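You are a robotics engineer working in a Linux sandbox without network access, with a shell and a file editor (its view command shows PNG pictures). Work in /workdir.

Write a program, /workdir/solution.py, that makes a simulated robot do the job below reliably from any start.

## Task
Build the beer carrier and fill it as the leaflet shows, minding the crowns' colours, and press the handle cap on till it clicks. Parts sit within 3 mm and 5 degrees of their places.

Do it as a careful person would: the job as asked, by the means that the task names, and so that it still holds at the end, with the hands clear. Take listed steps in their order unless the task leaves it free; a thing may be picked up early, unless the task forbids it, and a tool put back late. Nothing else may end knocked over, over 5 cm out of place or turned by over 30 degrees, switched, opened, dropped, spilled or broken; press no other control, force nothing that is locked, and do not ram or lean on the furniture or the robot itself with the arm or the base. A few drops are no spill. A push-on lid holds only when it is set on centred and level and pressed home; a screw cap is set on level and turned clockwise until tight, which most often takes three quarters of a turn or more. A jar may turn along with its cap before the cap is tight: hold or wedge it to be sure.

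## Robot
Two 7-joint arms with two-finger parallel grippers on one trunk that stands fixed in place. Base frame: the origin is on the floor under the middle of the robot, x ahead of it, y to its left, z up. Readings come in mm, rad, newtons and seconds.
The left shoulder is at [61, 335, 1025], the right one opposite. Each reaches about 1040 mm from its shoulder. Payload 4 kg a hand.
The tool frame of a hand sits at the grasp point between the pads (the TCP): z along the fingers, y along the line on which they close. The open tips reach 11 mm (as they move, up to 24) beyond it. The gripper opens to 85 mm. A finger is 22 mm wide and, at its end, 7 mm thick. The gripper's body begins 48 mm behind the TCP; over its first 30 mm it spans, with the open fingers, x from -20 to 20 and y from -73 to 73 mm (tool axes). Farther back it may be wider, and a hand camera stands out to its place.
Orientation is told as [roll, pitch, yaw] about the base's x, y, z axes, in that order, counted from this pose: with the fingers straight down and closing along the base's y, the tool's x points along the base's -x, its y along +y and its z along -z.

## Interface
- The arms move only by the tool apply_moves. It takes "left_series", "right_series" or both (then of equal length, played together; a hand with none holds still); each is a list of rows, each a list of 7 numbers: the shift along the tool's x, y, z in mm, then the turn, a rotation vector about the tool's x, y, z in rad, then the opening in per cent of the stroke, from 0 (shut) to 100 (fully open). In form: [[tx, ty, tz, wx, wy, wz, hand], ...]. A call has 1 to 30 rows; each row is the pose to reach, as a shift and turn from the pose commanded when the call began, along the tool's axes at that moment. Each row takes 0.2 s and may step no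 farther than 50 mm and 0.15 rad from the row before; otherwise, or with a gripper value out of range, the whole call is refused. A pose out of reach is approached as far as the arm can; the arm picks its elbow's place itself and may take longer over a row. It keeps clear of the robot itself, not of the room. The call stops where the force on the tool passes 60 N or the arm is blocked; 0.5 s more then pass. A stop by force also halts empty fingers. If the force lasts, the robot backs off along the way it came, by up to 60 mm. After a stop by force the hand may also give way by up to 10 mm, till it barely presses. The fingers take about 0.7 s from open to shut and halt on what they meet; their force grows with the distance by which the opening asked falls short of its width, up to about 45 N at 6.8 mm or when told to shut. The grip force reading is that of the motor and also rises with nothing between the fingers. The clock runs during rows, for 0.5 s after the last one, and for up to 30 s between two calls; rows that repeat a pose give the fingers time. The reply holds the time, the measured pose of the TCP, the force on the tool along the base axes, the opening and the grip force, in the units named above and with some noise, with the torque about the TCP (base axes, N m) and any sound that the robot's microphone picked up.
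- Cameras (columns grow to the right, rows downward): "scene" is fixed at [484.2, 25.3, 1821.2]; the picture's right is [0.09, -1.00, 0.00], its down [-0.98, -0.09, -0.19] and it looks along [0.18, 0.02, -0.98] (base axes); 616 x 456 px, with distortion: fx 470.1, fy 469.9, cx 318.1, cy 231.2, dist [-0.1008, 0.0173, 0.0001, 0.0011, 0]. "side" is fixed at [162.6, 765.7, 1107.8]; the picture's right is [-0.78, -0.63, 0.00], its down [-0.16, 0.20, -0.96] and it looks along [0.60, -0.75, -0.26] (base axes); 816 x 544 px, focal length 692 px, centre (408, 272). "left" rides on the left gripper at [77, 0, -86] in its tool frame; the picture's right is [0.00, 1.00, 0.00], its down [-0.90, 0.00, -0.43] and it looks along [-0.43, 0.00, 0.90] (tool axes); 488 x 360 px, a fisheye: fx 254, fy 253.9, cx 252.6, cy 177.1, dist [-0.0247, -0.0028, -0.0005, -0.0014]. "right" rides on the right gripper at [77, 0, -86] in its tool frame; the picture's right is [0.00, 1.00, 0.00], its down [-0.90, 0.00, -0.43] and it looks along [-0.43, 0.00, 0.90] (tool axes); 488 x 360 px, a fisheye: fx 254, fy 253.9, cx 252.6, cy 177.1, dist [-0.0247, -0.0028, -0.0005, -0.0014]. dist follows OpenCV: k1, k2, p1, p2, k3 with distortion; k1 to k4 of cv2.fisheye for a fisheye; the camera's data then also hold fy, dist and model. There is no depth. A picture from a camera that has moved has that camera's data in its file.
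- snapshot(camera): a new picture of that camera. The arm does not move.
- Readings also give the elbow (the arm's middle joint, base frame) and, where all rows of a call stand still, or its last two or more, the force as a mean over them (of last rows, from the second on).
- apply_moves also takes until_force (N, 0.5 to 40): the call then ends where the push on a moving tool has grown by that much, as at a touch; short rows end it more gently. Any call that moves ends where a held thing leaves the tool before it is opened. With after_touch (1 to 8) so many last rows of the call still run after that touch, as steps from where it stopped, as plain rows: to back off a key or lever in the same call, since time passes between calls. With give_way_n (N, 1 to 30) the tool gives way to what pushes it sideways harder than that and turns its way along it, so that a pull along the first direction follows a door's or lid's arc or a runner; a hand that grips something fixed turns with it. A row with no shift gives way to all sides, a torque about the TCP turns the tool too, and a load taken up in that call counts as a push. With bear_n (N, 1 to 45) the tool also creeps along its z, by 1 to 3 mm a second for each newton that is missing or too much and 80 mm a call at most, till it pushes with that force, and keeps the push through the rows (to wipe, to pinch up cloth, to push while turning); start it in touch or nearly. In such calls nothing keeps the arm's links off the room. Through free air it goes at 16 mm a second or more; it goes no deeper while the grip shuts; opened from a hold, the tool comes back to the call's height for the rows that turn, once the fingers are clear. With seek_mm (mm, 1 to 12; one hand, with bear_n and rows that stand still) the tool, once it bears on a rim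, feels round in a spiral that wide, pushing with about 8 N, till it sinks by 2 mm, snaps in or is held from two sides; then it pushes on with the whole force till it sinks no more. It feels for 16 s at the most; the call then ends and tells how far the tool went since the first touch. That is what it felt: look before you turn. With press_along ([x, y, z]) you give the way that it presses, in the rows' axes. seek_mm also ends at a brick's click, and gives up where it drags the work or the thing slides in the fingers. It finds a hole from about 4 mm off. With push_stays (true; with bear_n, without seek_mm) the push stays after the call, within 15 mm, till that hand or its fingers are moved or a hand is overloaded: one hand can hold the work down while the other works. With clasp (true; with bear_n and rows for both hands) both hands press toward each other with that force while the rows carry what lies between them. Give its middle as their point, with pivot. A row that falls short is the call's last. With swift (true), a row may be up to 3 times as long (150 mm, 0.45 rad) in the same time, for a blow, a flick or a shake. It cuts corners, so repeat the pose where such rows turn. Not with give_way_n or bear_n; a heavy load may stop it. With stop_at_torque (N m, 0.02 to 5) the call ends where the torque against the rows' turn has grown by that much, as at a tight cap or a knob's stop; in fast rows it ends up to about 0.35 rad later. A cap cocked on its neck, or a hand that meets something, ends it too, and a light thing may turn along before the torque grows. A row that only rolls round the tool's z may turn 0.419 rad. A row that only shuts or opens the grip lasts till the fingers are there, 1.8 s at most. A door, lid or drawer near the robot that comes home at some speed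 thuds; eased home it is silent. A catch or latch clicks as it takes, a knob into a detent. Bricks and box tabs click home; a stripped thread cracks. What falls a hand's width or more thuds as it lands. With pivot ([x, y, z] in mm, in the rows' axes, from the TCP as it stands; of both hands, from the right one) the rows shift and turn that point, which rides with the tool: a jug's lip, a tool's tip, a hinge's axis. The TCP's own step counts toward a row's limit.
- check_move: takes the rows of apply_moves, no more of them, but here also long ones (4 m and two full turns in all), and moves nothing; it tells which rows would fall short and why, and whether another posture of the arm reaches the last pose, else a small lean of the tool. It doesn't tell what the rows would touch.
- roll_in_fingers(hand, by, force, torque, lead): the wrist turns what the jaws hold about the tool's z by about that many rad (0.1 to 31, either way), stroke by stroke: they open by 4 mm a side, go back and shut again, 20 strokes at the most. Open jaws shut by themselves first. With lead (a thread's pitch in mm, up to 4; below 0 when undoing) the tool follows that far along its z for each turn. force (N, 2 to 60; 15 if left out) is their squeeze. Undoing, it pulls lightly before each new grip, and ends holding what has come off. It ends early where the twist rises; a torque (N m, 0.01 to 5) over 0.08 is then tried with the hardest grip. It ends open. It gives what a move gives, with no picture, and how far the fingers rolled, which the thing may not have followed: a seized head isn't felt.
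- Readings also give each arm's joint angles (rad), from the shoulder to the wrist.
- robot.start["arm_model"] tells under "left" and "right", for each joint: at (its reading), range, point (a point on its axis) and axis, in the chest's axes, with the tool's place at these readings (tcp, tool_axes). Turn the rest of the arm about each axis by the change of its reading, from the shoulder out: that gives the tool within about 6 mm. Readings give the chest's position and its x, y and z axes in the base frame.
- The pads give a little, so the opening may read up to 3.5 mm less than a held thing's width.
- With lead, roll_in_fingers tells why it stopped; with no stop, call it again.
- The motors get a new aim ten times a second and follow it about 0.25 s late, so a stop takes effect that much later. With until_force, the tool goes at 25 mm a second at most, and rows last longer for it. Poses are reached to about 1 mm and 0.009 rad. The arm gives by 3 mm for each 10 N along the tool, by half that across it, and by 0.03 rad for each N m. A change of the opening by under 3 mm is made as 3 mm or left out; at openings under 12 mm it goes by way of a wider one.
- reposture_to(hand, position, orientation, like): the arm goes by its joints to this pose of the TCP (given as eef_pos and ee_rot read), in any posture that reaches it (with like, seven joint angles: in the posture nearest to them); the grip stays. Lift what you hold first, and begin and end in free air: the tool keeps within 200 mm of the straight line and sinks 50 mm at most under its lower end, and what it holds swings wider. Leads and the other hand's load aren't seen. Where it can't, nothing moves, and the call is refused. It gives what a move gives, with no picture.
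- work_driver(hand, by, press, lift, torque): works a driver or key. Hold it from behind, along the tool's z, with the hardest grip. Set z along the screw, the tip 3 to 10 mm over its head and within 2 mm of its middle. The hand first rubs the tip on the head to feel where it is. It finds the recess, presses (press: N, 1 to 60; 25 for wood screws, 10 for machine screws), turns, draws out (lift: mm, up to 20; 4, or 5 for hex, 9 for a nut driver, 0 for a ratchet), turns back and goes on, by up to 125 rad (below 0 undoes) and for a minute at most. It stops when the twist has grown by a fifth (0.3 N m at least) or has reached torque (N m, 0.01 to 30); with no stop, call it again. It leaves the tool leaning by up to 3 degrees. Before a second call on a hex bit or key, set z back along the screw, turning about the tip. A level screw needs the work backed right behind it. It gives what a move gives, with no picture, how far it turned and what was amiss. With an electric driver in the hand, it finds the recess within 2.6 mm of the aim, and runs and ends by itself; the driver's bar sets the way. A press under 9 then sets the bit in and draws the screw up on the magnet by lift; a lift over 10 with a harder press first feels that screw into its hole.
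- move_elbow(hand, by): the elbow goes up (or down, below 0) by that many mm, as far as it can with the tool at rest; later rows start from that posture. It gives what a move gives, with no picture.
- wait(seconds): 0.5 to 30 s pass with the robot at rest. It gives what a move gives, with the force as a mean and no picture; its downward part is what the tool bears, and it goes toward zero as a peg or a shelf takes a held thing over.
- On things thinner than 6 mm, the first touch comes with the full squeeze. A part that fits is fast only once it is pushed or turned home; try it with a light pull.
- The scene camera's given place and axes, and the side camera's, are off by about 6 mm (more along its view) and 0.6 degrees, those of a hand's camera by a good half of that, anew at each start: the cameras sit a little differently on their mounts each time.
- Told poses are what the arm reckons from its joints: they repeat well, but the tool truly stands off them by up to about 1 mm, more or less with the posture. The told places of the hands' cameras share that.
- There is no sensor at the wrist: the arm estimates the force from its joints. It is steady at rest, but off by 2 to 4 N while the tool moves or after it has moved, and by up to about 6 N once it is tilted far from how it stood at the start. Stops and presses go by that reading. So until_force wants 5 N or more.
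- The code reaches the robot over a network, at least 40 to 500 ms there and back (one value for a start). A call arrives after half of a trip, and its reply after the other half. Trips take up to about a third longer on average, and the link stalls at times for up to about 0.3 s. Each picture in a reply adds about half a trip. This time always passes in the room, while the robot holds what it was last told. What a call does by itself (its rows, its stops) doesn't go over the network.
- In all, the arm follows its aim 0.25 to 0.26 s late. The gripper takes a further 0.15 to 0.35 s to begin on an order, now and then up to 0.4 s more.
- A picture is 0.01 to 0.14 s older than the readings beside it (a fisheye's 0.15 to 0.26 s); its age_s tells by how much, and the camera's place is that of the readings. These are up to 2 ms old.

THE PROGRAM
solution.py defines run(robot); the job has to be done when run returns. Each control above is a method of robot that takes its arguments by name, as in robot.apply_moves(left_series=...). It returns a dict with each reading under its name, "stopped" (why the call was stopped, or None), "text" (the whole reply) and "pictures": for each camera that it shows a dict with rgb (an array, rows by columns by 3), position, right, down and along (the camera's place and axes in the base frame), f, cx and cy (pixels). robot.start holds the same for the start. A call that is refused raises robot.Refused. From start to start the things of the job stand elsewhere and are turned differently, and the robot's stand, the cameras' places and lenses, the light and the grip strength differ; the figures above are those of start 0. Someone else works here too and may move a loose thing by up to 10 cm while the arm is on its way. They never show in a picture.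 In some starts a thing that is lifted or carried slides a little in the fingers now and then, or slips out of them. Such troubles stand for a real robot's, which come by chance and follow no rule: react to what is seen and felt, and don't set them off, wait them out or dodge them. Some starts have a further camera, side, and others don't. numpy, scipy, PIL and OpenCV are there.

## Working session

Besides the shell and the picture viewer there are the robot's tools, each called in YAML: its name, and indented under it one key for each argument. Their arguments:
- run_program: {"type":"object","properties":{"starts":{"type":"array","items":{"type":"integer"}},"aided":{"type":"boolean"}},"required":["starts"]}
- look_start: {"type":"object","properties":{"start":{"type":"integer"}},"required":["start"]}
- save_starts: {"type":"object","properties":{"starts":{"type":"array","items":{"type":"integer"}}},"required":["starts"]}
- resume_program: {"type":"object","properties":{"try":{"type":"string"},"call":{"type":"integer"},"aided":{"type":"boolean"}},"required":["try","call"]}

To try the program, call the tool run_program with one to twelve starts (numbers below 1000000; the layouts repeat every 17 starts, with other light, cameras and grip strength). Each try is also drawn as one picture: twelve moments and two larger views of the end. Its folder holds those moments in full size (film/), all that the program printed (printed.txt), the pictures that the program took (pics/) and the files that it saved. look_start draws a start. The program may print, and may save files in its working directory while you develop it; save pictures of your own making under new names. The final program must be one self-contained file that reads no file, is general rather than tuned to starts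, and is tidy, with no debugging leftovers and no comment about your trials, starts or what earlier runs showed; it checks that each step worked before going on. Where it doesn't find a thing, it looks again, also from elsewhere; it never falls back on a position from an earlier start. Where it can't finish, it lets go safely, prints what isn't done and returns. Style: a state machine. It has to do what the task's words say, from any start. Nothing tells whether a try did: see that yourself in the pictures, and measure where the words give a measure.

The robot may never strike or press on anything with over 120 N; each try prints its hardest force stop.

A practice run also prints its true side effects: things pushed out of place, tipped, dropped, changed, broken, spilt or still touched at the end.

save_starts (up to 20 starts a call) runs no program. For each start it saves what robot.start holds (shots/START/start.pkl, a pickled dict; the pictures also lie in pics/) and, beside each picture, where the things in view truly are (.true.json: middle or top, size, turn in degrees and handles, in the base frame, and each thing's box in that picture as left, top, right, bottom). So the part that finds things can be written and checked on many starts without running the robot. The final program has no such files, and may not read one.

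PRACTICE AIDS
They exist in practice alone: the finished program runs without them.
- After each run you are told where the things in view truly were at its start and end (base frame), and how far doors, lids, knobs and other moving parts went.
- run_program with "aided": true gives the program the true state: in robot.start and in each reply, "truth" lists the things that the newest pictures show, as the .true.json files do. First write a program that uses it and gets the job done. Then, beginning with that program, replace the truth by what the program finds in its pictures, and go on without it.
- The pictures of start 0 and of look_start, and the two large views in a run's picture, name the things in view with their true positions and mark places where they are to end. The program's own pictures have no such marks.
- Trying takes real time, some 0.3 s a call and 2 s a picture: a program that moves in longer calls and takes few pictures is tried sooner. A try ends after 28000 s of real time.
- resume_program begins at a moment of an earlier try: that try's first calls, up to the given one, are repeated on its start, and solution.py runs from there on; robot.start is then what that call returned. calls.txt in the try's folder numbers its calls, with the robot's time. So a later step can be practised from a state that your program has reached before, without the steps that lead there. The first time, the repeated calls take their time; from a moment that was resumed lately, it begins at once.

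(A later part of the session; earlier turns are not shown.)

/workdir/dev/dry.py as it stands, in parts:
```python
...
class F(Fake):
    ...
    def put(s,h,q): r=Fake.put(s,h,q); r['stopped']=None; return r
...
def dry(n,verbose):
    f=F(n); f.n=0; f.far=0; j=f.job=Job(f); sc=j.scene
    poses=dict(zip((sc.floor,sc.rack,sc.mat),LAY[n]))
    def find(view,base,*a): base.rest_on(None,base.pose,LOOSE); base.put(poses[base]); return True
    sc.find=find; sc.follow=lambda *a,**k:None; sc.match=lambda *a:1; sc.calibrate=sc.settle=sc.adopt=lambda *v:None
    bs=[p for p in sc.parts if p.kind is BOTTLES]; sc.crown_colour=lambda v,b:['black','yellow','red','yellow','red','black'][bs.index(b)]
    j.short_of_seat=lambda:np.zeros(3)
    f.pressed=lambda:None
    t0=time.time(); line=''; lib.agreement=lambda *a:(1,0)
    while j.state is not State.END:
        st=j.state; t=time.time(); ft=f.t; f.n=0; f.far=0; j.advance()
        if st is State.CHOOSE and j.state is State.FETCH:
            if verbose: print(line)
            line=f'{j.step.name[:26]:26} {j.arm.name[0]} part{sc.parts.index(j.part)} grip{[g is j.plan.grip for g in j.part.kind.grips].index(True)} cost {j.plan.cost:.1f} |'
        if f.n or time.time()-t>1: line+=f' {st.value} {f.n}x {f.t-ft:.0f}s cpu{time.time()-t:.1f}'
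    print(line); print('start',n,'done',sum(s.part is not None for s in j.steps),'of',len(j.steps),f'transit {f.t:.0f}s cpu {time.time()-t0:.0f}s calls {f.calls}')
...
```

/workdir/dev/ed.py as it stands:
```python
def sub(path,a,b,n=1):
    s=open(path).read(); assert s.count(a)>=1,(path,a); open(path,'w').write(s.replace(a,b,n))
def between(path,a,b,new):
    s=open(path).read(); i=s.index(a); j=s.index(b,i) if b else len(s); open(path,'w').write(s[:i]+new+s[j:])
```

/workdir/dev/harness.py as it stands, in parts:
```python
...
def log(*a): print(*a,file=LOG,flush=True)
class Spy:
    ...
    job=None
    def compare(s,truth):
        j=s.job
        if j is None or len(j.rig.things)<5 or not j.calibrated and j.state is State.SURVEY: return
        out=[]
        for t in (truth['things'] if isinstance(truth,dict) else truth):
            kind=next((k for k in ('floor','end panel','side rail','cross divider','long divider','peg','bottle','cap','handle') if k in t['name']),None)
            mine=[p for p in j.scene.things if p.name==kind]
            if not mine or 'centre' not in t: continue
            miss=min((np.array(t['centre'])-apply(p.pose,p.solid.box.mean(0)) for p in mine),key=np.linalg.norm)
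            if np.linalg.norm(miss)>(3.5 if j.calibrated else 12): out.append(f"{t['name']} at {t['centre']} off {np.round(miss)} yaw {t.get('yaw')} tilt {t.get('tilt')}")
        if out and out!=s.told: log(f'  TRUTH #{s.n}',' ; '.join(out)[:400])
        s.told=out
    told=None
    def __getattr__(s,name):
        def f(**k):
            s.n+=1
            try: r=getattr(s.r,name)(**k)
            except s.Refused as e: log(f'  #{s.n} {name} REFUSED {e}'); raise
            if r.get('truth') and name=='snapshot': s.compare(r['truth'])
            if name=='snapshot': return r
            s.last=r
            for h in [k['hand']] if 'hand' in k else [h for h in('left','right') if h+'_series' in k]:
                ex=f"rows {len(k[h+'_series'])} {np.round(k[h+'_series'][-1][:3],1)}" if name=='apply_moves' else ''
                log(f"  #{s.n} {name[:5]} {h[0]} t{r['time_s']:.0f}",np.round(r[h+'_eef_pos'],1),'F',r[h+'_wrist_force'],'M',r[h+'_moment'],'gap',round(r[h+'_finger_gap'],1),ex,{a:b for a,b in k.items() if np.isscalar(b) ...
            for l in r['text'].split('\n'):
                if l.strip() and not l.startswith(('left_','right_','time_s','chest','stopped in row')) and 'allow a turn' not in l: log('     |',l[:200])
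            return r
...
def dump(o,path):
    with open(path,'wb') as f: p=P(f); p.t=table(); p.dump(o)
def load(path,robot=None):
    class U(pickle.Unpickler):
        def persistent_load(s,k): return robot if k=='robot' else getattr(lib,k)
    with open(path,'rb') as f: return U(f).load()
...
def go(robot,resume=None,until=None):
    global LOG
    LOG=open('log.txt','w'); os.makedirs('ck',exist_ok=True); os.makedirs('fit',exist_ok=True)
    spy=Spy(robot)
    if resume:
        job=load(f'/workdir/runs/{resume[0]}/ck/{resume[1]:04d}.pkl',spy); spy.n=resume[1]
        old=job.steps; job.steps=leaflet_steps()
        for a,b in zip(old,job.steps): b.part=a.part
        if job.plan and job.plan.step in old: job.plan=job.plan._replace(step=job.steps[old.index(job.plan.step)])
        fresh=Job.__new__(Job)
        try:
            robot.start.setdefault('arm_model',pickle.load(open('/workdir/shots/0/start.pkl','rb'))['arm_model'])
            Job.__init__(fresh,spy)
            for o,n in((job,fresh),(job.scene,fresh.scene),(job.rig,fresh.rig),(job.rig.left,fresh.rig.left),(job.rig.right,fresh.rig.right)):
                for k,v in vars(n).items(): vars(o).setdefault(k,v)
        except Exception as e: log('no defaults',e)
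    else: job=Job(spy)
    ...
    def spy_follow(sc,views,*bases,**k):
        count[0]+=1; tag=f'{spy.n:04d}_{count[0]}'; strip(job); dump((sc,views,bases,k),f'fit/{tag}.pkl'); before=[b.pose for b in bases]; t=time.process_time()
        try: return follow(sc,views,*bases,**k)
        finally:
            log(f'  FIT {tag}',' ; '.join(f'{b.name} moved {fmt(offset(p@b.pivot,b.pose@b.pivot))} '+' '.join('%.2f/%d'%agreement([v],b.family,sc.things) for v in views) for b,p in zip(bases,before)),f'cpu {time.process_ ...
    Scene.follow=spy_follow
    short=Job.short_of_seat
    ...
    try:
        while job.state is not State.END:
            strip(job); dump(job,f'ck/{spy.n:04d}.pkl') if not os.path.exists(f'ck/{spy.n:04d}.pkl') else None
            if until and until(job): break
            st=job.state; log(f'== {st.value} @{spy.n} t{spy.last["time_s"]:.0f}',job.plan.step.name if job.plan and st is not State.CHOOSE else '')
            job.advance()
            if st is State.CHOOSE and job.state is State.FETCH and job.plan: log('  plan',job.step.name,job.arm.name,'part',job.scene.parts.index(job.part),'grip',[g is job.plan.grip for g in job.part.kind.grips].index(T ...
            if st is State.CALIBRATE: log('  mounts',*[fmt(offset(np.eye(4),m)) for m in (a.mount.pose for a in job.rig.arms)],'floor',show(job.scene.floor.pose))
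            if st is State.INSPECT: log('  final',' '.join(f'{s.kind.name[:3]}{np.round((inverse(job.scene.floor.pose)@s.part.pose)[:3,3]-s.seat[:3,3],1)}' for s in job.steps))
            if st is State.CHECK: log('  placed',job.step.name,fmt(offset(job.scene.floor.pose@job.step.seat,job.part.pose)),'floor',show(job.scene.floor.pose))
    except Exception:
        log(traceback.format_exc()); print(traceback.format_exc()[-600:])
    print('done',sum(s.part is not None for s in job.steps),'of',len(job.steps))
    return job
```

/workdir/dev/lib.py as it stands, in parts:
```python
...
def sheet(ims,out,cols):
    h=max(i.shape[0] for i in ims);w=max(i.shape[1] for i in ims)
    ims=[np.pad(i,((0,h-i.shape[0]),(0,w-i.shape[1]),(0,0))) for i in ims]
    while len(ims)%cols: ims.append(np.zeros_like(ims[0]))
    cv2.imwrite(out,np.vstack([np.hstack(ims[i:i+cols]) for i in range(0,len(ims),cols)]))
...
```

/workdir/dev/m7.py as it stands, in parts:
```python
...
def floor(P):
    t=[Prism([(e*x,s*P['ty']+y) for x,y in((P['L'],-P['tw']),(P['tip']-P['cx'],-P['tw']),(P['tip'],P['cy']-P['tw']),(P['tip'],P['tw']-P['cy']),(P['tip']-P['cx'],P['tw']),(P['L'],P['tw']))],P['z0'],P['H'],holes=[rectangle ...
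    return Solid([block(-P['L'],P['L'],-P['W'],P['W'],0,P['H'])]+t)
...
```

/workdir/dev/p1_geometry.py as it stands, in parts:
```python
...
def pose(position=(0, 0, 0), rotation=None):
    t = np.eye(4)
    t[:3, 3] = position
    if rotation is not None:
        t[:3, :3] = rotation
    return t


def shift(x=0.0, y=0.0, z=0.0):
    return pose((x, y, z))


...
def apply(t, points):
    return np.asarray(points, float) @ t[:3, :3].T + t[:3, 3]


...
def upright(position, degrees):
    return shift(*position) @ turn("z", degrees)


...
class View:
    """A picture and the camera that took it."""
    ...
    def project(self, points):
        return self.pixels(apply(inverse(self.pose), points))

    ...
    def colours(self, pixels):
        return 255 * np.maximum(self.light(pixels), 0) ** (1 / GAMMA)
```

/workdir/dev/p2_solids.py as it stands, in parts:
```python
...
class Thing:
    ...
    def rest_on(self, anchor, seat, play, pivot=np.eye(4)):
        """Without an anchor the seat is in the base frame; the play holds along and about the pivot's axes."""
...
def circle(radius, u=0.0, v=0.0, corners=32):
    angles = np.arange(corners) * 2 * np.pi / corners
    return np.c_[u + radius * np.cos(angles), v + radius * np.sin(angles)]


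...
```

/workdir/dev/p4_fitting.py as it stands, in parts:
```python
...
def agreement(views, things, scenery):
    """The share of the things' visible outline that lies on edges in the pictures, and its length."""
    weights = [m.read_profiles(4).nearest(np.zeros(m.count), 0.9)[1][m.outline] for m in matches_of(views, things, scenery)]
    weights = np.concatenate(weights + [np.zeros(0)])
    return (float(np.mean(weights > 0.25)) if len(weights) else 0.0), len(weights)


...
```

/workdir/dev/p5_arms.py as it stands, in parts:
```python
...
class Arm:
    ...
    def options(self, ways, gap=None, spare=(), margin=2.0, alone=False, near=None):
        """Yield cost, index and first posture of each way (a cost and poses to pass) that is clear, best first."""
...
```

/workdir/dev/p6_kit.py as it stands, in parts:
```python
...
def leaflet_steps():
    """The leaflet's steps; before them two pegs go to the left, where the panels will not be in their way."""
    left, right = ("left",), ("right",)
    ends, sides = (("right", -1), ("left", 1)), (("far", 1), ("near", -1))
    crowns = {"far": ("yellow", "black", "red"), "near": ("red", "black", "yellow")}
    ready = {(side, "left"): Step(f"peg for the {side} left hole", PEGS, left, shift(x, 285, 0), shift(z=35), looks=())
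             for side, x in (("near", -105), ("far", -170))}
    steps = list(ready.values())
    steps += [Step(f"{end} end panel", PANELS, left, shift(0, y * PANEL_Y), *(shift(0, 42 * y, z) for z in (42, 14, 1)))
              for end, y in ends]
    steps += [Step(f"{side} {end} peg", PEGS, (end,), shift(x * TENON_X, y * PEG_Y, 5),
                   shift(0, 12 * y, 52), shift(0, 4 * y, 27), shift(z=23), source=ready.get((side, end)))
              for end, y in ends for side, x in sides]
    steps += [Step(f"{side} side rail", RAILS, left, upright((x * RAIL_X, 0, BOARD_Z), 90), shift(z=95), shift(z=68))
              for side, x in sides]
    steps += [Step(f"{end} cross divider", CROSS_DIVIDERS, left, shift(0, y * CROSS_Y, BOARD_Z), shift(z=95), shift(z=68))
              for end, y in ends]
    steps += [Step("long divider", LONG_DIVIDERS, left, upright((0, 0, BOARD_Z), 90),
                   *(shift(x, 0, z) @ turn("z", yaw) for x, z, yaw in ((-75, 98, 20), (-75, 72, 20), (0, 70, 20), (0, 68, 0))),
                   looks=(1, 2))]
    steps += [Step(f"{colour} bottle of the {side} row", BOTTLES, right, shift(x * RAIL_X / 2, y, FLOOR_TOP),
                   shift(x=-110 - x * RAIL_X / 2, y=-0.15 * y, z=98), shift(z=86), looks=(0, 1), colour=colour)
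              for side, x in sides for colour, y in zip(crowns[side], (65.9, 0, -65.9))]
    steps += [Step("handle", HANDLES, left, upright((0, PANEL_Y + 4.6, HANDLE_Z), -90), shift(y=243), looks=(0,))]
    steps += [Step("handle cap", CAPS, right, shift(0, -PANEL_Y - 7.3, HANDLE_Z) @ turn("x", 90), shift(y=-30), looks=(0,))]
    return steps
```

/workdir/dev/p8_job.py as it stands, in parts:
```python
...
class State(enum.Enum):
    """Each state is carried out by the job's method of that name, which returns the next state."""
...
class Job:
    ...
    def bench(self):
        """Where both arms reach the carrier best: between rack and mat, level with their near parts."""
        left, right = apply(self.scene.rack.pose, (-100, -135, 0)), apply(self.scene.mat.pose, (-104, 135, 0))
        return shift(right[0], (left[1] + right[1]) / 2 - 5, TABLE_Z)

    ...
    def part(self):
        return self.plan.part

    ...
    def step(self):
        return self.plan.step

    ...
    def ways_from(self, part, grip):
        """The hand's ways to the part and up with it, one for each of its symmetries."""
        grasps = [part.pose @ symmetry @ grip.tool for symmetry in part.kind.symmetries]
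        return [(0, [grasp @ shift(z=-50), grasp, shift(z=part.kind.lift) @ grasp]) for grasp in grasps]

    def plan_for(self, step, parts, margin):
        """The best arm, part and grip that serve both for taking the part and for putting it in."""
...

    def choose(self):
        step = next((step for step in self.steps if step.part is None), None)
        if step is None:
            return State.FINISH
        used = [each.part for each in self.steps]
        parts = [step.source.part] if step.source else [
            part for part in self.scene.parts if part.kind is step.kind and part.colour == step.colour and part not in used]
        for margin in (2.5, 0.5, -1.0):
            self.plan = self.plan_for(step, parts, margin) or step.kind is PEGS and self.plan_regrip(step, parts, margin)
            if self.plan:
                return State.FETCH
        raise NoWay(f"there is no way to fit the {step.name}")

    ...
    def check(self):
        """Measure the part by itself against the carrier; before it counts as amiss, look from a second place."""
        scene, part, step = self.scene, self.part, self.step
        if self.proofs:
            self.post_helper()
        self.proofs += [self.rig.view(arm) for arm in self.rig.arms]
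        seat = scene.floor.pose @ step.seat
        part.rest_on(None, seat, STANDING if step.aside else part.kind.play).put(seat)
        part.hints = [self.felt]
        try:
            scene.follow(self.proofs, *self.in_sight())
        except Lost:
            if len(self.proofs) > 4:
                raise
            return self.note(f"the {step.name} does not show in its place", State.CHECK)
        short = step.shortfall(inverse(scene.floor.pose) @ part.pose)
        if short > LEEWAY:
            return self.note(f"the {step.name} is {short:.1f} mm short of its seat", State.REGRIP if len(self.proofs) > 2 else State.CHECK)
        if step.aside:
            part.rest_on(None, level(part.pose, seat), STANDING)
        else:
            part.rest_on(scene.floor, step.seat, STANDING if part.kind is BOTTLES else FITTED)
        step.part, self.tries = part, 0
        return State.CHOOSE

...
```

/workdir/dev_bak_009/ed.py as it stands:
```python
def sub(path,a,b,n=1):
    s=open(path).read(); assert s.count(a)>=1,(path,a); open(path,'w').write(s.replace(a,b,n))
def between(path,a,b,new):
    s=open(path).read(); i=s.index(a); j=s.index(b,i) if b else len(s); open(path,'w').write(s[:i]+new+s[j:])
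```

```bash
cd /workdir/dev; python - <<'E'
from ed import *
sub('p6_kit.py','PEGS, left, shift(x, 285, 0), shift(z=35), looks=())\n             for side, x in (("near", -105), ("far", -170))}','PEGS, left + right, shift(x, 270, 0), shift(z=35), looks=())\n             for side, x in (("near", -105), ("far", -170))}')
sub('p8_job.py','''        for margin in (2.5, 0.5, -1.0):
            self.plan''','''        parts = parts[-1:] if step.aside else parts
        for margin in (2.5, 0.5, -1.0):
            self.plan''')
sub('dry.py',"        st=j.state; t=time.time()","        if os.environ.get('UPTO') and j.steps[int(os.environ['UPTO'])].part: break\n        st=j.state; t=time.time()")
E
export UPTO=7; (OMP_NUM_THREADS=1 python dry.py v 0 3 5 7 > /tmp/d0.txt 2>&1 &  OMP_NUM_THREADS=1 python dry.py v 9 12 16 14 > /tmp/d1.txt 2>&1; wait; cat /tmp/d0.txt /tmp/d1.txt | grep -E "peg|start|NOWAY|:" | cut -c1-180)
```

```text
peg for the near left hole r part10 grip5 cost 1.3 | fetch 1x 3s cpu0.2 carry 3x 9s cpu1.0
peg for the far left hole  r part9 grip5 cost 1.3 | fetch 2x 6s cpu0.3 carry 2x 6s cpu0.3
far right peg              r part7 grip0 cost 2.6 | fetch 3x 8s cpu0.5 carry 3x 3s cpu0.3 align 2x 6s cpu0.3
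near right peg, stood on t l part8 grip5 cost 1.3 | fetch 3x 8s cpu0.5 carry 3x 10s cpu0.9
near right peg             r part8 grip0 cost 3.2 | fetch 3x 15s cpu1.0 carry 4x 13s cpu0.6 align 3x 14s cpu0.3
far left peg               l part9 grip0 cost 2.2 | fetch 3x 11s cpu0.3 carry 2x 4s cpu0.3 align 3x 8s cpu1.5
near left peg              l part10 grip0 cost 1.7 | fetch 4x 11s cpu0.7 carry 1x 2s cpu0.1 align 2x 7s cpu0.3
start 0 done 8 of 21 transit 263s cpu 18s calls 173
peg for the near left hole r part10 grip5 cost 1.3 | fetch 1x 3s cpu0.2 carry 3x 10s cpu0.4
peg for the far left hole  r part9 grip5 cost 1.3 | fetch 2x 6s cpu0.3 carry 2x 6s cpu0.3
far right peg              r part7 grip0 cost 2.4 | fetch 2x 7s cpu0.5 carry 2x 3s cpu0.3 align 2x 7s cpu0.4
near right peg, stood on t l part8 grip5 cost 1.3 | fetch 3x 8s cpu0.5 carry 3x 10s cpu0.8
near right peg             r part8 grip0 cost 3.2 | fetch 3x 14s cpu0.8 carry 4x 13s cpu0.7 align 3x 14s cpu0.3
far left peg               l part9 grip0 cost 2.2 | fetch 3x 10s cpu0.3 carry 2x 4s cpu0.3 align 3x 9s cpu2.6
near left peg              l part10 grip0 cost 1.7 | fetch 4x 14s cpu1.5 carry 1x 2s cpu0.1 align 3x 12s cpu8.4
start 3 done 8 of 21 transit 270s cpu 29s calls 173
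peg for the near left hole r part10 grip5 cost 1.4 | fetch 1x 3s cpu0.2 carry 3x 9s cpu1.2
peg for the far left hole  r part9 grip5 cost 1.4 | fetch 3x 7s cpu0.4 carry 3x 7s cpu0.5
far right peg              r part7 grip0 cost 2.4 | fetch 2x 7s cpu0.5 carry 2x 3s cpu0.3 align 2x 7s cpu0.4
near right peg, stood on t l part8 grip5 cost 1.3 | fetch 3x 7s cpu0.5 carry 3x 10s cpu0.7
near right peg             r part8 grip0 cost 3.2 | fetch 3x 14s cpu0.8 carry 4x 13s cpu0.7 align 3x 13s cpu0.3
far left peg               l part9 grip0 cost 2.2 | fetch 3x 10s cpu0.3 carry 2x 4s cpu0.3 align 3x 9s cpu2.8
near left peg              l part10 grip0 cost 1.7 | fetch 4x 14s cpu1.5 carry 1x 2s cpu0.1 align 3x 12s cpu8.4
start 5 done 8 of 21 transit 269s cpu 30s calls 175
peg for the near left hole r part10 grip5 cost 1.3 | fetch 1x 3s cpu0.2 carry 3x 9s cpu1.2
peg for the far left hole  r part9 grip5 cost 1.3 | fetch 2x 6s cpu0.3 carry 2x 6s cpu0.3
far right peg              r part7 grip0 cost 2.4 | fetch 2x 7s cpu0.5 carry 2x 3s cpu0.3 align 2x 7s cpu0.4
near right peg, stood on t l part8 grip5 cost 1.3 | fetch 3x 8s cpu0.5 carry 3x 10s cpu0.9
near right peg             r part8 grip0 cost 3.2 | fetch 3x 14s cpu0.8 carry 4x 13s cpu0.7 align 3x 14s cpu0.3
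far left peg               l part9 grip0 cost 2.2 | fetch 3x 10s cpu0.3 carry 2x 4s cpu0.3 align 3x 9s cpu2.9
near left peg              l part10 grip0 cost 1.7 | fetch 4x 14s cpu1.5 carry 1x 2s cpu0.2 align 3x 12s cpu8.4
start 7 done 8 of 21 transit 269s cpu 29s calls 174
peg for the near left hole r part10 grip5 cost 1.4 | fetch 1x 3s cpu0.1 carry 3x 10s cpu0.4
peg for the far left hole  r part9 grip5 cost 1.4 | fetch 2x 6s cpu0.3 carry 2x 6s cpu0.3
far right peg              r part7 grip0 cost 2.4 | fetch 2x 7s cpu0.4 carry 2x 3s cpu0.3 align 2x 7s cpu0.4
near right peg, stood on t l part8 grip5 cost 1.4 | fetch 3x 7s cpu0.5 carry 3x 10s cpu0.5
near right peg             r part8 grip0 cost 3.2 | fetch 3x 14s cpu0.7 carry 4x 13s cpu0.7 align 3x 14s cpu0.3
far left peg               l part9 grip0 cost 2.2 | fetch 3x 10s cpu0.3 carry 2x 4s cpu0.3 align 4x 13s cpu1.7
near left peg              l part10 grip0 cost 1.7 | fetch 6x 19s cpu0.7 carry 1x 2s cpu0.1 align 3x 11s cpu4.2
start 9 done 8 of 21 transit 279s cpu 21s calls 178
peg for the near left hole r part10 grip5 cost 1.4 | fetch 1x 4s cpu0.1 carry 3x 8s cpu0.4
peg for the far left hole  r part9 grip5 cost 1.3 | fetch 2x 6s cpu0.3 carry 2x 6s cpu0.3
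far right peg              r part7 grip0 cost 2.4 | fetch 2x 7s cpu0.5 carry 3x 3s cpu0.3 align 3x 8s cpu0.5
near right peg, stood on t l part8 grip5 cost 1.3 | fetch 3x 8s cpu0.5 carry 3x 10s cpu0.7
near right peg             r part8 grip0 cost 3.1 | fetch 3x 14s cpu0.7 carry 4x 13s cpu0.6 align 3x 13s cpu0.3
far left peg               l part9 grip0 cost 2.2 | fetch 4x 12s cpu0.4 carry 2x 4s cpu0.3 align 4x 15s cpu1.7
near left peg              l part10 grip0 cost 1.7 | fetch 5x 18s cpu0.8 carry 1x 2s cpu0.1 align 4x 15s cpu0.3
start 12 done 8 of 21 transit 287s cpu 19s calls 180
peg for the near left hole r part10 grip5 cost 1.4 | fetch 2x 5s cpu0.3 carry 3x 9s cpu0.4
peg for the far left hole  r part9 grip5 cost 1.5 | fetch 2x 8s cpu0.6 carry 4x 8s cpu1.0
far right peg              r part7 grip0 cost 2.4 | fetch 2x 7s cpu0.4 carry 2x 3s cpu0.3 align 2x 7s cpu0.4
near right peg, stood on t l part8 grip6 cost 1.9 | fetch 2x 5s cpu0.4 carry 4x 13s cpu0.6
near right peg             r part8 grip0 cost 3.2 | fetch 3x 14s cpu0.8 carry 4x 13s cpu0.7 align 3x 14s cpu0.3
far left peg               l part9 grip0 cost 2.2 | fetch 3x 10s cpu0.4 carry 2x 4s cpu0.4 align 4x 13s cpu2.0
near left peg              l part10 grip0 cost 1.9 | fetch 6x 20s cpu0.8 carry 1x 2s cpu0.1 align 3x 11s cpu4.3
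start 16 done 8 of 21 transit 288s cpu 24s calls 181
peg for the near left hole r part10 grip5 cost 1.5 | fetch 1x 3s cpu0.2 carry 3x 10s cpu0.4
peg for the far left hole  r part9 grip5 cost 1.4 | fetch 2x 6s cpu0.3 carry 2x 6s cpu0.3
far right peg              r part7 grip0 cost 2.4 | fetch 2x 7s cpu0.5 carry 2x 3s cpu0.3 align 2x 7s cpu0.5
near right peg, stood on t l part8 grip5 cost 1.3 | fetch 3x 8s cpu0.5 carry 3x 10s cpu0.6
near right peg             r part8 grip0 cost 3.2 | fetch 3x 14s cpu0.8 carry 4x 13s cpu0.7 align 3x 14s cpu0.3
far left peg               l part9 grip0 cost 2.2 | fetch 3x 10s cpu0.3 carry 2x 4s cpu0.3 align 4x 13s cpu2.1
near left peg              l part10 grip0 cost 1.7 | fetch 5x 18s cpu0.9 carry 1x 2s cpu0.2 align 3x 13s cpu0.3
start 14 done 8 of 21 transit 280s cpu 18s calls 175
```

```bash
cd /workdir/dev; python - <<'E'
from ed import *
sub('p8_job.py','''        parts = parts[-1:] if step.aside else parts
''','''        if step.aside:
            parts = [part for part in parts if self.hemmed_in(part)] or parts
''')
sub('p8_job.py','''    def choose(self):''','''    def hemmed_in(self, part):
        """Whether the right hand can't take the part with the grip that puts it in."""
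        grip = part.kind.grips[0]
        return not any(self.rig.right.options(self.ways_from(part, grip), grip.width + part.kind.slack, [part], 2.5, True))

    def choose(self):''')
sub('p6_kit.py','shift(x, 270, 0)','shift(x, 280, 0)')
E
export UPTO=7; (OMP_NUM_THREADS=1 python dry.py v 0 1 2 3 4 5 6 7 8 > /tmp/d0.txt 2>&1 &  OMP_NUM_THREADS=1 python dry.py v 9 10 11 12 13 14 15 16 > /tmp/d1.txt 2>&1; wait; grep -E "peg" /tmp/d0.txt | head -6; cat /tmp/d0.txt /tmp/d1.txt | grep -E "stood|start|NOWAY|:" | cut -c1-180)
```

```text
peg for the near left hole r part8 grip5 cost 1.2 | fetch 1x 3s cpu0.2 carry 3x 8s cpu1.2
peg for the far left hole  r part10 grip5 cost 1.5 | fetch 2x 7s cpu0.3 carry 2x 7s cpu0.5
far right peg              r part9 grip0 cost 2.3 | fetch 3x 8s cpu0.6 carry 2x 3s cpu0.3 align 2x 6s cpu0.3
near right peg             r part7 grip1 cost 2.0 | fetch 3x 4s cpu0.3 carry 3x 9s cpu0.6 align 2x 7s cpu0.4
far left peg               l part10 grip0 cost 2.0 | fetch 3x 9s cpu0.5 carry 2x 4s cpu0.3 align 4x 11s cpu10.4
near left peg              l part8 grip0 cost 1.7 | fetch 2x 4s cpu0.4 carry 3x 9s cpu0.6 align 2x 7s cpu0.3
start 0 done 8 of 21 transit 227s cpu 27s calls 157
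start 1 done 8 of 21 transit 244s cpu 19s calls 158
start 2 done 8 of 21 transit 230s cpu 28s calls 160
start 3 done 8 of 21 transit 220s cpu 18s calls 154
start 4 done 8 of 21 transit 247s cpu 19s calls 162
start 5 done 8 of 21 transit 227s cpu 27s calls 157
start 6 done 8 of 21 transit 230s cpu 26s calls 159
start 7 done 8 of 21 transit 224s cpu 18s calls 157
start 8 done 8 of 21 transit 230s cpu 25s calls 158
start 9 done 8 of 21 transit 236s cpu 18s calls 159
start 10 done 8 of 21 transit 249s cpu 21s calls 163
start 11 done 8 of 21 transit 230s cpu 26s calls 158
start 12 done 8 of 21 transit 240s cpu 20s calls 160
start 13 done 8 of 21 transit 223s cpu 18s calls 157
start 14 done 8 of 21 transit 225s cpu 23s calls 156
start 15 done 8 of 21 transit 249s cpu 17s calls 160
start 16 done 8 of 21 transit 242s cpu 18s calls 160
```

```bash
cd /workdir/dev; python - <<'E'
from ed import *
between('harness.py','    def compare(s,truth):','    told=None','''    def compare(s,bases):
        j=s.job; out=[]; own=[]
        for t in s.truths:
            kind=next((k for k in ('floor','end panel','side rail','cross divider','long divider','peg','bottle','cap','handle') if k in t['name']),None)
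            mine=[p for p in j.scene.things if p.name==kind]
            if not mine or 'centre' not in t: continue
            miss,p=min(((np.array(t['centre'])-apply(p.pose,p.solid.box.mean(0)),p) for p in mine),key=lambda e:np.linalg.norm(e[0]))
            if np.linalg.norm(miss)>(3.5 if j.calibrated else 12): out.append(f"{t['name']} at {t['centre']} off {np.round(miss)} yaw {t.get('yaw')} tilt {t.get('tilt')}")
            if p in bases: own.append(f'{kind} {np.round(miss,1)}')
        out=sorted(set(out))
        if own: log('  err',' ; '.join(sorted(set(own))))
        if out and out!=s.told: log(f'  TRUTH #{s.n}',' ; '.join(out)[:400])
        s.told=out
    truths=[]
''')
sub('harness.py',"            if r.get('truth') and name=='snapshot': s.compare(r['truth'])\n            if name=='snapshot': return r\n","""            if name=='snapshot':
                t=r.get('truth') or []; s.truths=s.truths+list(t['things'] if isinstance(t,dict) else t); return r
            s.truths=[]
""")
sub('harness.py',"dump((sc,views,bases,k),f'fit/{tag}.pkl')","sc.truth=spy.truths; dump((sc,views,bases,k),f'fit/{tag}.pkl')")
sub('harness.py',"f'cpu {time.process_time()-t:.1f}')\n","f'cpu {time.process_time()-t:.1f}'); spy.compare(bases)\n")
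sub('harness.py',"b.pose@b.pivot))} '+' '.join('%.2f/%d'%agreement([v],b.family,sc.things) for v in views)","b.pose@b.pivot))} '+' '.join('%.2f/%d'%agreement([v],b.family,sc.things) for v in views)")
sub('harness.py',"for s in job.steps))\n            if st is State.CHECK","for s in job.steps if not s.aside))\n            if st is State.CHECK")
sub('harness.py',"""        old=job.steps; job.steps=leaflet_steps()
""","""        old=job.steps; job.steps=leaflet_steps()
        if job.plan: job.plan=job.plan._replace(grip=min(job.plan.part.kind.grips,key=lambda g:np.abs(g.tool-job.plan.grip.tool).sum()))
""")
E
cp -r /workdir/dev /workdir/dev_bak_011; df -h /workdir | tail -1
```

```text
/dev/vda        252G  2.6G   79G   4% /
```

run_program:
  starts: [21,24,26,28]
  aided: true

```text
start 21: the program ran to its end; ended at 394 s after 155 calls; force stops 0; side effects: wj rail0 on the floor; wj key1 on the floor; wj key3 on the floor; picture: runs/011_start21/film.png
truly, at the start (base frame, mm): carrier floor middle [660.0, 44.0, 752.0], turned -81.0 degrees; end panel middle [709.0, 464.0, 872.0], turned 2.0 degrees; end panel middle [711.0, 422.0, 872.0], turned 2.0 degrees; side rail middle [713.0, 380.0, 779.0], turned 2.0 degrees; side rail middle [714.0, 341.0, 779.0], turned 2.0 degrees; long divider middle [716.0, 302.0, 779.0], turned 2.0 degrees; cross divider middle [718.0, 263.0, 779.0], turned 2.0 degrees; cross divider middle [719.0, 224.0, 779.0], turned 2.0 degrees; locking peg middle [617.0, -174.0, 772.0], turned -89.0 degrees; locking peg middle [618.0, -226.0, 772.0], turned -89.0 degrees; locking peg middle [619.0, -278.0, 772.0], turned -89.0 degrees; locking peg middle [620.0, -330.0, 772.0], turned -89.0 degrees; stout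 beer bottle middle [706.0, -188.0, 834.0], turned -139.0 degrees; pale beer bottle middle [707.0, -278.0, 834.0], turned -114.0 degrees; amber beer bottle middle [708.0, -368.0, 834.0], turned -89.0 degrees; pale beer bottle middle [794.0, -187.0, 834.0], turned -64.0 degrees
truly, at the end (base frame, mm): carrier floor middle [581.0, 25.0, 752.0], turned -90.0 degrees; end panel middle [707.0, 463.0, 872.0], turned 4.0 degrees; end panel middle [710.0, 420.0, 872.0], turned 4.0 degrees; side rail middle [-623.0, 620.0, 3.0], turned 169.0 degrees; side rail middle [715.0, 340.0, 779.0], turned 4.0 degrees; long divider middle [717.0, 301.0, 779.0], turned 4.0 degrees; cross divider middle [720.0, 262.0, 779.0], turned 3.0 degrees; cross divider middle [722.0, 223.0, 779.0], turned 3.0 degrees; locking peg middle [617.0, -174.0, 772.0], turned -89.0 degrees; locking peg middle [451.0, 327.0, 6.0], turned -151.0 degrees; locking peg middle [619.0, -278.0, 772.0], turned -89.0 degrees; locking peg middle [575.0, 278.0, 6.0], turned -3.0 degrees; stout beer bottle middle [706.0, -188.0, 834.0], turned -139.0 degrees; pale beer bottle middle [707.0, -278.0, 834.0], turned -114.0 degrees; amber beer bottle middle [708.0, -368.0, 834.0], turned -89.0 degrees; pale beer bottle middle [794.0, -187.0, 834.0], turned -64.0 degrees
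check: the peg for the near left hole does not show in its place
check: the peg for the near left hole does not show in its place
check: the peg is not where it was
check: the peg for the near left hole does not show in its place
check: the peg for the near left hole does not show in its place
check: the peg is not where it was
fetch: the fingers did not shut on what they should
carry: the peg slipped out of the left hand
Not done: right end panel, left end panel, far right peg, near right peg, far left peg, near left peg, far side rail, near side rail, right cross divider, left cross divider, long divider, yellow bottle of the far row, black bottle of the far row, red bottle of the far row, red bottle of the near row, black bottle of the near row, yellow bottle of the near row, handle, handle cap
done 0 of 21

start 24: the program ran to its end; ended at 381 s after 162 calls; force stops 0; side effects: wj key1 on the floor; wj key3 on the floor; picture: runs/011_start24/film.png
truly, at the start (base frame, mm): carrier floor middle [672.0, 23.0, 752.0], turned -92.0 degrees; end panel middle [692.0, 450.0, 872.0], turned 7.0 degrees; end panel middle [698.0, 409.0, 872.0], turned 7.0 degrees; side rail middle [703.0, 367.0, 779.0], turned 7.0 degrees; side rail middle [708.0, 328.0, 779.0], turned 7.0 degrees; long divider middle [713.0, 290.0, 779.0], turned 7.0 degrees; cross divider middle [718.0, 251.0, 779.0], turned 7.0 degrees; cross divider middle [724.0, 212.0, 779.0], turned 7.0 degrees; locking peg middle [629.0, -174.0, 772.0], turned -95.0 degrees; locking peg middle [625.0, -225.0, 772.0], turned -95.0 degrees; locking peg middle [620.0, -277.0, 772.0], turned -95.0 degrees; locking peg middle [616.0, -329.0, 772.0], turned -95.0 degrees; stout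 beer bottle middle [716.0, -196.0, 834.0], turned -145.0 degrees; pale beer bottle middle [708.0, -286.0, 834.0], turned -120.0 degrees; amber beer bottle middle [700.0, -375.0, 834.0], turned -95.0 degrees; pale beer bottle middle [803.0, -204.0, 834.0], turned -70.0 degrees
truly, at the end (base frame, mm): carrier floor middle [598.0, 18.0, 752.0], turned -90.0 degrees; end panel middle [692.0, 450.0, 872.0], turned 7.0 degrees; end panel middle [698.0, 409.0, 872.0], turned 7.0 degrees; side rail middle [711.0, 388.0, 790.0], turned 7.0 degrees; side rail middle [708.0, 328.0, 779.0], turned 7.0 degrees; long divider middle [713.0, 290.0, 779.0], turned 7.0 degrees; cross divider middle [718.0, 251.0, 779.0], turned 7.0 degrees; cross divider middle [724.0, 212.0, 779.0], turned 7.0 degrees; locking peg middle [629.0, -173.0, 772.0], turned -95.0 degrees; locking peg middle [487.0, 246.0, 6.0], turned -37.0 degrees; locking peg middle [620.0, -277.0, 772.0], turned -95.0 degrees; locking peg middle [186.0, 320.0, 6.0], turned -5.0 degrees; stout beer bottle middle [716.0, -196.0, 834.0], turned -145.0 degrees; pale beer bottle middle [708.0, -286.0, 834.0], turned -120.0 degrees; amber beer bottle middle [700.0, -375.0, 834.0], turned -95.0 degrees; pale beer bottle middle [804.0, -204.0, 834.0], turned -70.0 degrees
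check: the peg for the far left hole does not show in its place
check: the peg for the far left hole does not show in its place
check: the peg is not where it was
fetch: the peg is not where it was
fetch: the peg is not where it was
fetch: the peg is not where it was
fetch: the peg is not where it was
fetch: the peg slipped out of the left hand
Not done: right end panel, left end panel, far right peg, near right peg, far left peg, near left peg, far side rail, near side rail, right cross divider, left cross divider, long divider, yellow bottle of the far row, black bottle of the far row, red bottle of the far row, red bottle of the near row, black bottle of the near row, yellow bottle of the near row, handle, handle cap
done 1 of 21

start 26: the program ran to its end; ended at 390 s after 141 calls; force stops 0; side effects: wj key1 on the floor; picture: runs/011_start26/film.png
truly, at the start (base frame, mm): carrier floor middle [640.0, 16.0, 752.0], turned -95.0 degrees; end panel middle [713.0, 440.0, 872.0], turned 2.0 degrees; end panel middle [715.0, 398.0, 872.0], turned 2.0 degrees; side rail middle [716.0, 356.0, 779.0], turned 2.0 degrees; side rail middle [717.0, 317.0, 779.0], turned 2.0 degrees; long divider middle [718.0, 278.0, 779.0], turned 2.0 degrees; cross divider middle [719.0, 239.0, 779.0], turned 2.0 degrees; cross divider middle [720.0, 200.0, 779.0], turned 2.0 degrees; locking peg middle [638.0, -175.0, 772.0], turned -89.0 degrees; locking peg middle [639.0, -227.0, 772.0], turned -89.0 degrees; locking peg middle [640.0, -279.0, 772.0], turned -89.0 degrees; locking peg middle [640.0, -331.0, 772.0], turned -89.0 degrees; stout beer bottle middle [726.0, -189.0, 834.0], turned -139.0 degrees; pale beer bottle middle [728.0, -279.0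, 834.0], turned -114.0 degrees; amber beer bottle middle [729.0, -369.0, 834.0], turned -89.0 degrees; pale beer bottle middle [814.0, -187.0, 834.0], turned -64.0 degrees
truly, at the end (base frame, mm): carrier floor middle [602.0, 16.0, 752.0], turned -90.0 degrees; end panel middle [713.0, 440.0, 872.0], turned 2.0 degrees; end panel middle [715.0, 398.0, 872.0], turned 2.0 degrees; side rail middle [716.0, 356.0, 779.0], turned 2.0 degrees; side rail middle [717.0, 317.0, 779.0], turned 2.0 degrees; long divider middle [718.0, 278.0, 779.0], turned 2.0 degrees; cross divider middle [719.0, 239.0, 779.0], turned 2.0 degrees; cross divider middle [720.0, 200.0, 779.0], turned 2.0 degrees; locking peg middle [638.0, -175.0, 772.0], turned -89.0 degrees; locking peg middle [585.0, 297.0, 11.0], turned -89.0 degrees; locking peg middle [640.0, -279.0, 772.0], turned -89.0 degrees; locking peg middle [670.0, 132.0, 56.0], turned -58.0 degrees; stout beer bottle middle [726.0, -189.0, 834.0], turned -139.0 degrees; pale beer bottle middle [728.0, -279.0, 834.0], turned -114.0 degrees; amber beer bottle middle [729.0, -369.0, 834.0], turned -89.0 degrees; pale beer bottle middle [814.0, -187.0, 834.0], turned -64.0 degrees
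check: the peg for the near left hole does not show in its place
check: the peg for the near left hole does not show in its place
check: the peg is not where it was
check: the peg for the near left hole does not show in its place
check: the peg for the near left hole does not show in its place
check: the peg is not where it was
choose: there is no way to fit the peg for the near left hole
choose: there is no way to fit the peg for the near left hole
Not done: right end panel, left end panel, far right peg, near right peg, far left peg, near left peg, far side rail, near side rail, right cross divider, left cross divider, long divider, yellow bottle of the far row, black bottle of the far row, red bottle of the far row, red bottle of the near row, black bottle of the near row, yellow bottle of the near row, handle, handle cap
done 0 of 21

start 28: the program ran to its end; ended at 373 s after 135 calls; force stops 0; side effects: wj key1 on the floor; wj key3 on the floor; picture: runs/011_start28/film.png
truly, at the start (base frame, mm): carrier floor middle [677.0, 29.0, 752.0], turned -80.0 degrees; end panel middle [725.0, 445.0, 872.0], turned -2.0 degrees; end panel middle [723.0, 403.0, 872.0], turned -2.0 degrees; side rail middle [722.0, 361.0, 779.0], turned -2.0 degrees; side rail middle [721.0, 322.0, 779.0], turned -2.0 degrees; long divider middle [719.0, 283.0, 779.0], turned -2.0 degrees; cross divider middle [718.0, 244.0, 779.0], turned -2.0 degrees; cross divider middle [717.0, 205.0, 779.0], turned -2.0 degrees; locking peg middle [632.0, -170.0, 772.0], turned -90.0 degrees; locking peg middle [632.0, -222.0, 772.0], turned -90.0 degrees; locking peg middle [632.0, -274.0, 772.0], turned -90.0 degrees; locking peg middle [632.0, -326.0, 772.0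], turned -90.0 degrees; stout beer bottle middle [720.0, -185.0, 834.0], turned -140.0 degrees; pale beer bottle middle [720.0, -275.0, 834.0], turned -115.0 degrees; amber beer bottle middle [720.0, -365.0, 834.0], turned -90.0 degrees; pale beer bottle middle [808.0, -185.0, 834.0], turned -65.0 degrees
truly, at the end (base frame, mm): carrier floor middle [597.0, 22.0, 752.0], turned -90.0 degrees; end panel middle [725.0, 445.0, 872.0], turned -2.0 degrees; end panel middle [723.0, 403.0, 872.0], turned -2.0 degrees; side rail middle [722.0, 361.0, 779.0], turned -2.0 degrees; side rail middle [721.0, 322.0, 779.0], turned -2.0 degrees; long divider middle [719.0, 283.0, 779.0], turned -2.0 degrees; cross divider middle [718.0, 244.0, 779.0], turned -2.0 degrees; cross divider middle [717.0, 205.0, 779.0], turned -2.0 degrees; locking peg middle [632.0, -170.0, 772.0], turned -90.0 degrees; locking peg middle [92.0, 301.0, 11.0], turned -89.0 degrees; locking peg middle [632.0, -274.0, 772.0], turned -90.0 degrees; locking peg middle [366.0, 299.0, 6.0], turned 146.0 degrees; stout beer bottle middle [720.0, -185.0, 834.0], turned -140.0 degrees; pale beer bottle middle [720.0, -275.0, 834.0], turned -115.0 degrees; amber beer bottle middle [720.0, -365.0, 834.0], turned -90.0 degrees; pale beer bottle middle [808.0, -185.0, 834.0], turned -65.0 degrees
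check: the peg for the near left hole does not show in its place
check: the peg for the far left hole does not show in its place
check: the peg for the far left hole does not show in its place
check: the peg is not where it was
fetch: the peg is not where it was
choose: there is no way to fit the peg for the far left hole
choose: there is no way to fit the peg for the far left hole
choose: there is no way to fit the peg for the far left hole
choose: there is no way to fit the peg for the far left hole
Not done: right end panel, left end panel, far right peg, near right peg, far left peg, near left peg, far side rail, near side rail, right cross divider, left cross divider, long divider, yellow bottle of the far row, black bottle of the far row, red bottle of the far row, red bottle of the near row, black bottle of the near row, yellow bottle of the near row, handle, handle cap
done 1 of 21
```

```bash
cd /workdir/dev; cat > t17.py <<'E'
from lib import *
LAY=pickle.load(open('layouts.pkl','rb')); ims=[]
for n in (0,4,9,12):
    st=pickle.load(open(f'/workdir/shots/{n}/start.pkl','rb')); v=View(st['pictures']['scene'])
    xs=np.arange(1300,380,-2.); ys=np.arange(720,-720,-2.); Y,X=np.meshgrid(ys,xs)
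    im=np.ascontiguousarray(np.clip(v.colours(v.project(np.stack([X,Y,X*0+740],-1))),0,255).astype(np.uint8)[...,::-1])
    for x in range(400,1300,100):
        for y in range(-700,701,100): cv2.circle(im,(int((720-y)/2),int((1300-x)/2)),2,(255,0,0) if (x,y)!=(600,0) else (0,0,255),-1)
    ims.append(im); print(n,[np.round(p[:2,3]) for p in LAY[n]])
sheet(ims,'/workdir/v/a.png',2)
E
OMP_NUM_THREADS=1 python t17.py
```

```text
0 [array([673.,  41.]), array([706., 344.]), array([ 692., -274.])]
4 [array([660.,  44.]), array([710., 347.]), array([ 688., -282.])]
9 [array([640.,  16.]), array([716., 321.]), array([ 709., -280.])]
12 [array([710.,  26.]), array([710., 343.]), array([ 678., -279.])]
```

View /workdir/v/a.png

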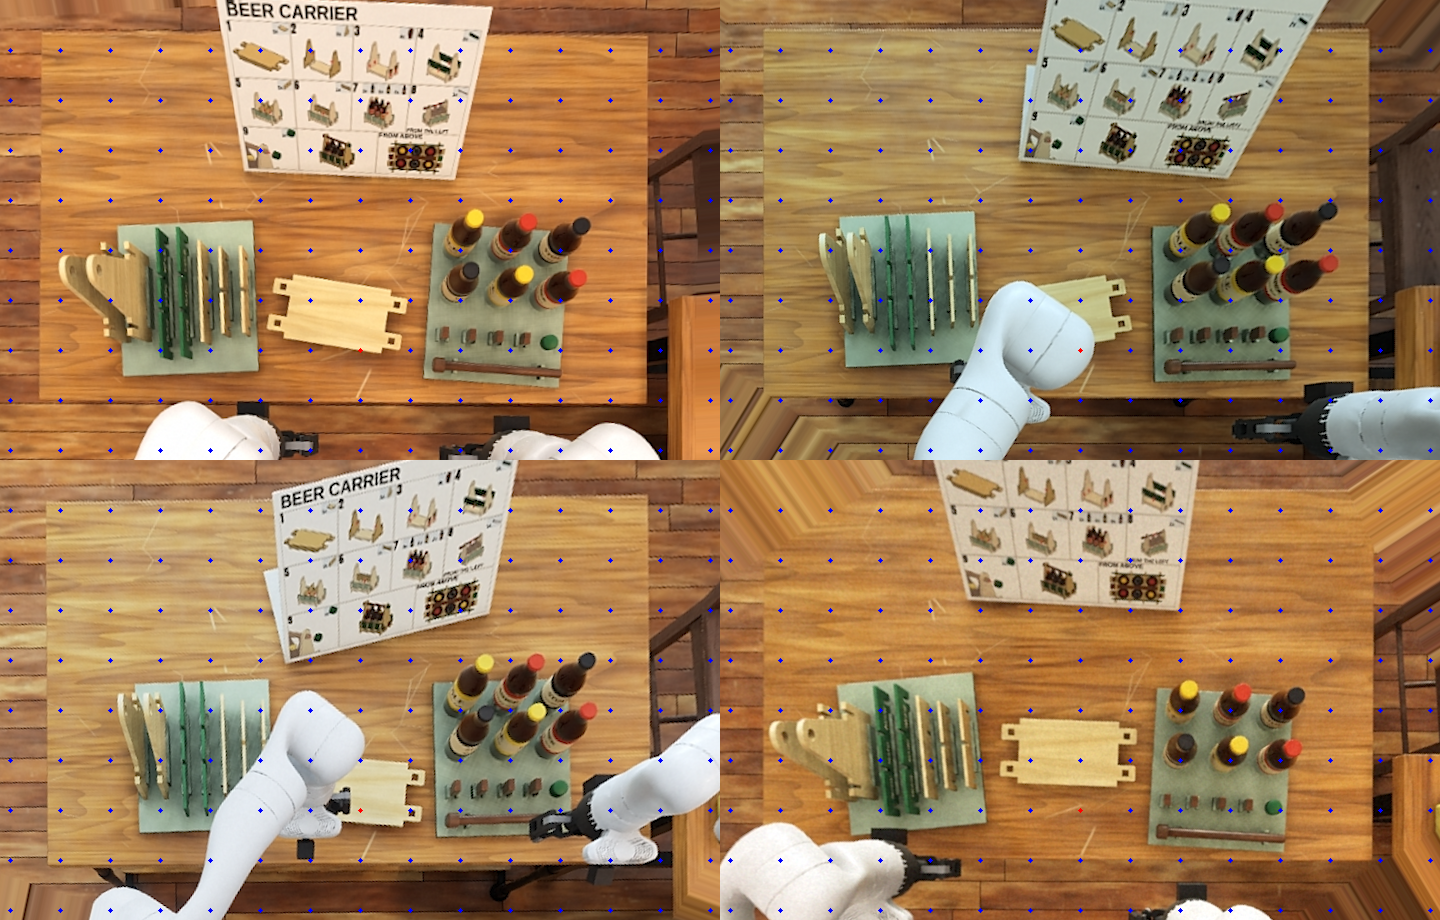

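```bash
cd /workdir/dev; cat > t16.py <<'E'
import sys; sys.argv=['x','q']
from dry import *
import multiprocessing as mp
def setup(n):
    f=F(n); f.n=0; f.far=0; j=f.job=Job(f); sc=j.scene
    for b,p in zip((sc.floor,sc.rack,sc.mat),LAY[n]): b.rest_on(None,b.pose,LOOSE); b.put(p)
    j.rig.things=[sc.table,sc.leaflet]+sc.things; sc.floor.put(j.bench())
    for s,p in zip(j.steps[2:4],sc.parts[1::-1]): p.rest_on(sc.floor,s.seat,FITTED).put(sc.floor.pose@s.seat)
    return j,sc
def one(a):
    x,y,z,yaw=a; out=[]
    for n in(4,9,12):
        j,sc=setup(n); peg=sc.parts[8]; peg.rest_on(None,peg.pose,LOOSE).put(sc.floor.pose@upright((x,y,z),yaw))
        grip=PEGS.grips[0]; arm=j.rig.left
        c=[(c,i,q) for c,i,q in itertools.islice(arm.options(j.ways_from(peg,grip),33,[peg],2.5,True),1)]
        p=j.plan_for(j.steps[6],[peg],2.5)
        out.append(f'g{[g is p.grip for g in PEGS.grips].index(True)} {p.cost:.1f} s{c[0][1] if c else "-"}' if p else '-')
    return f'{a} '+' | '.join(out)
with mp.Pool(2) as p: print('\n'.join(p.map(one,[(x,y,0,yaw) for x,y in((135,60),(135,125),(170,100),(200,130)) for yaw in(0,-30,30,-60,60,90)]+[(x,y,z,yaw) for x,y,z in((-15,225,9),(-15,280,9),(-60,230,0)) for yaw in(0,30,60,90)])))
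E
OMP_NUM_THREADS=1 python t16.py
```

```text
(135, 60, 0, 0) - | - | -
(135, 60, 0, -30) - | - | -
(135, 60, 0, 30) - | - | -
(135, 60, 0, -60) g1 3.4 s- | - | -
(135, 60, 0, 60) - | - | -
(135, 60, 0, 90) - | - | -
(135, 125, 0, 0) g0 2.6 s0 | g0 2.8 s0 | g0 2.6 s0
(135, 125, 0, -30) - | - | -
(135, 125, 0, 30) g0 3.4 s0 | - | -
(135, 125, 0, -60) - | - | -
(135, 125, 0, 60) - | - | -
(135, 125, 0, 90) - | - | -
(170, 100, 0, 0) g0 2.9 s0 | - | g0 2.9 s0
(170, 100, 0, -30) g0 2.7 s1 | - | g0 2.7 s1
(170, 100, 0, 30) g0 3.2 s0 | g0 3.4 s0 | g0 2.8 s0
(170, 100, 0, -60) g0 3.2 s1 | g0 3.2 s1 | g0 3.3 s1
(170, 100, 0, 60) g0 3.6 s0 | g0 3.6 s0 | g0 3.6 s0
(170, 100, 0, 90) - | - | -
(200, 130, 0, 0) - | - | -
(200, 130, 0, -30) g1 3.1 s- | - | -
(200, 130, 0, 30) g0 4.0 s0 | - | g0 3.2 s0
(200, 130, 0, -60) - | - | -
(200, 130, 0, 60) - | - | -
(200, 130, 0, 90) - | - | -
(-15, 225, 9, 0) g0 2.5 s0 | - | g0 2.6 s0
(-15, 225, 9, 30) g0 2.9 s0 | g0 3.1 s0 | g0 3.1 s0
(-15, 225, 9, 60) g0 3.0 s0 | g0 3.0 s0 | g0 3.0 s0
(-15, 225, 9, 90) g0 2.9 s0 | g0 2.7 s0 | g0 2.8 s0
(-15, 280, 9, 0) - | - | -
(-15, 280, 9, 30) g0 3.3 s0 | - | -
(-15, 280, 9, 60) g0 2.9 s0 | - | g0 3.0 s0
(-15, 280, 9, 90) g0 3.1 s0 | g0 3.3 s0 | g0 3.1 s0
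(-60, 230, 0, 0) g0 2.4 s0 | g0 2.4 s0 | g0 2.4 s0
(-60, 230, 0, 30) g0 2.9 s0 | g0 3.0 s0 | g0 3.0 s0
(-60, 230, 0, 60) g0 2.6 s1 | g0 2.7 s1 | g0 2.6 s1
(-60, 230, 0, 90) g0 2.6 s1 | g0 2.8 s1 | g0 2.6 s1
```

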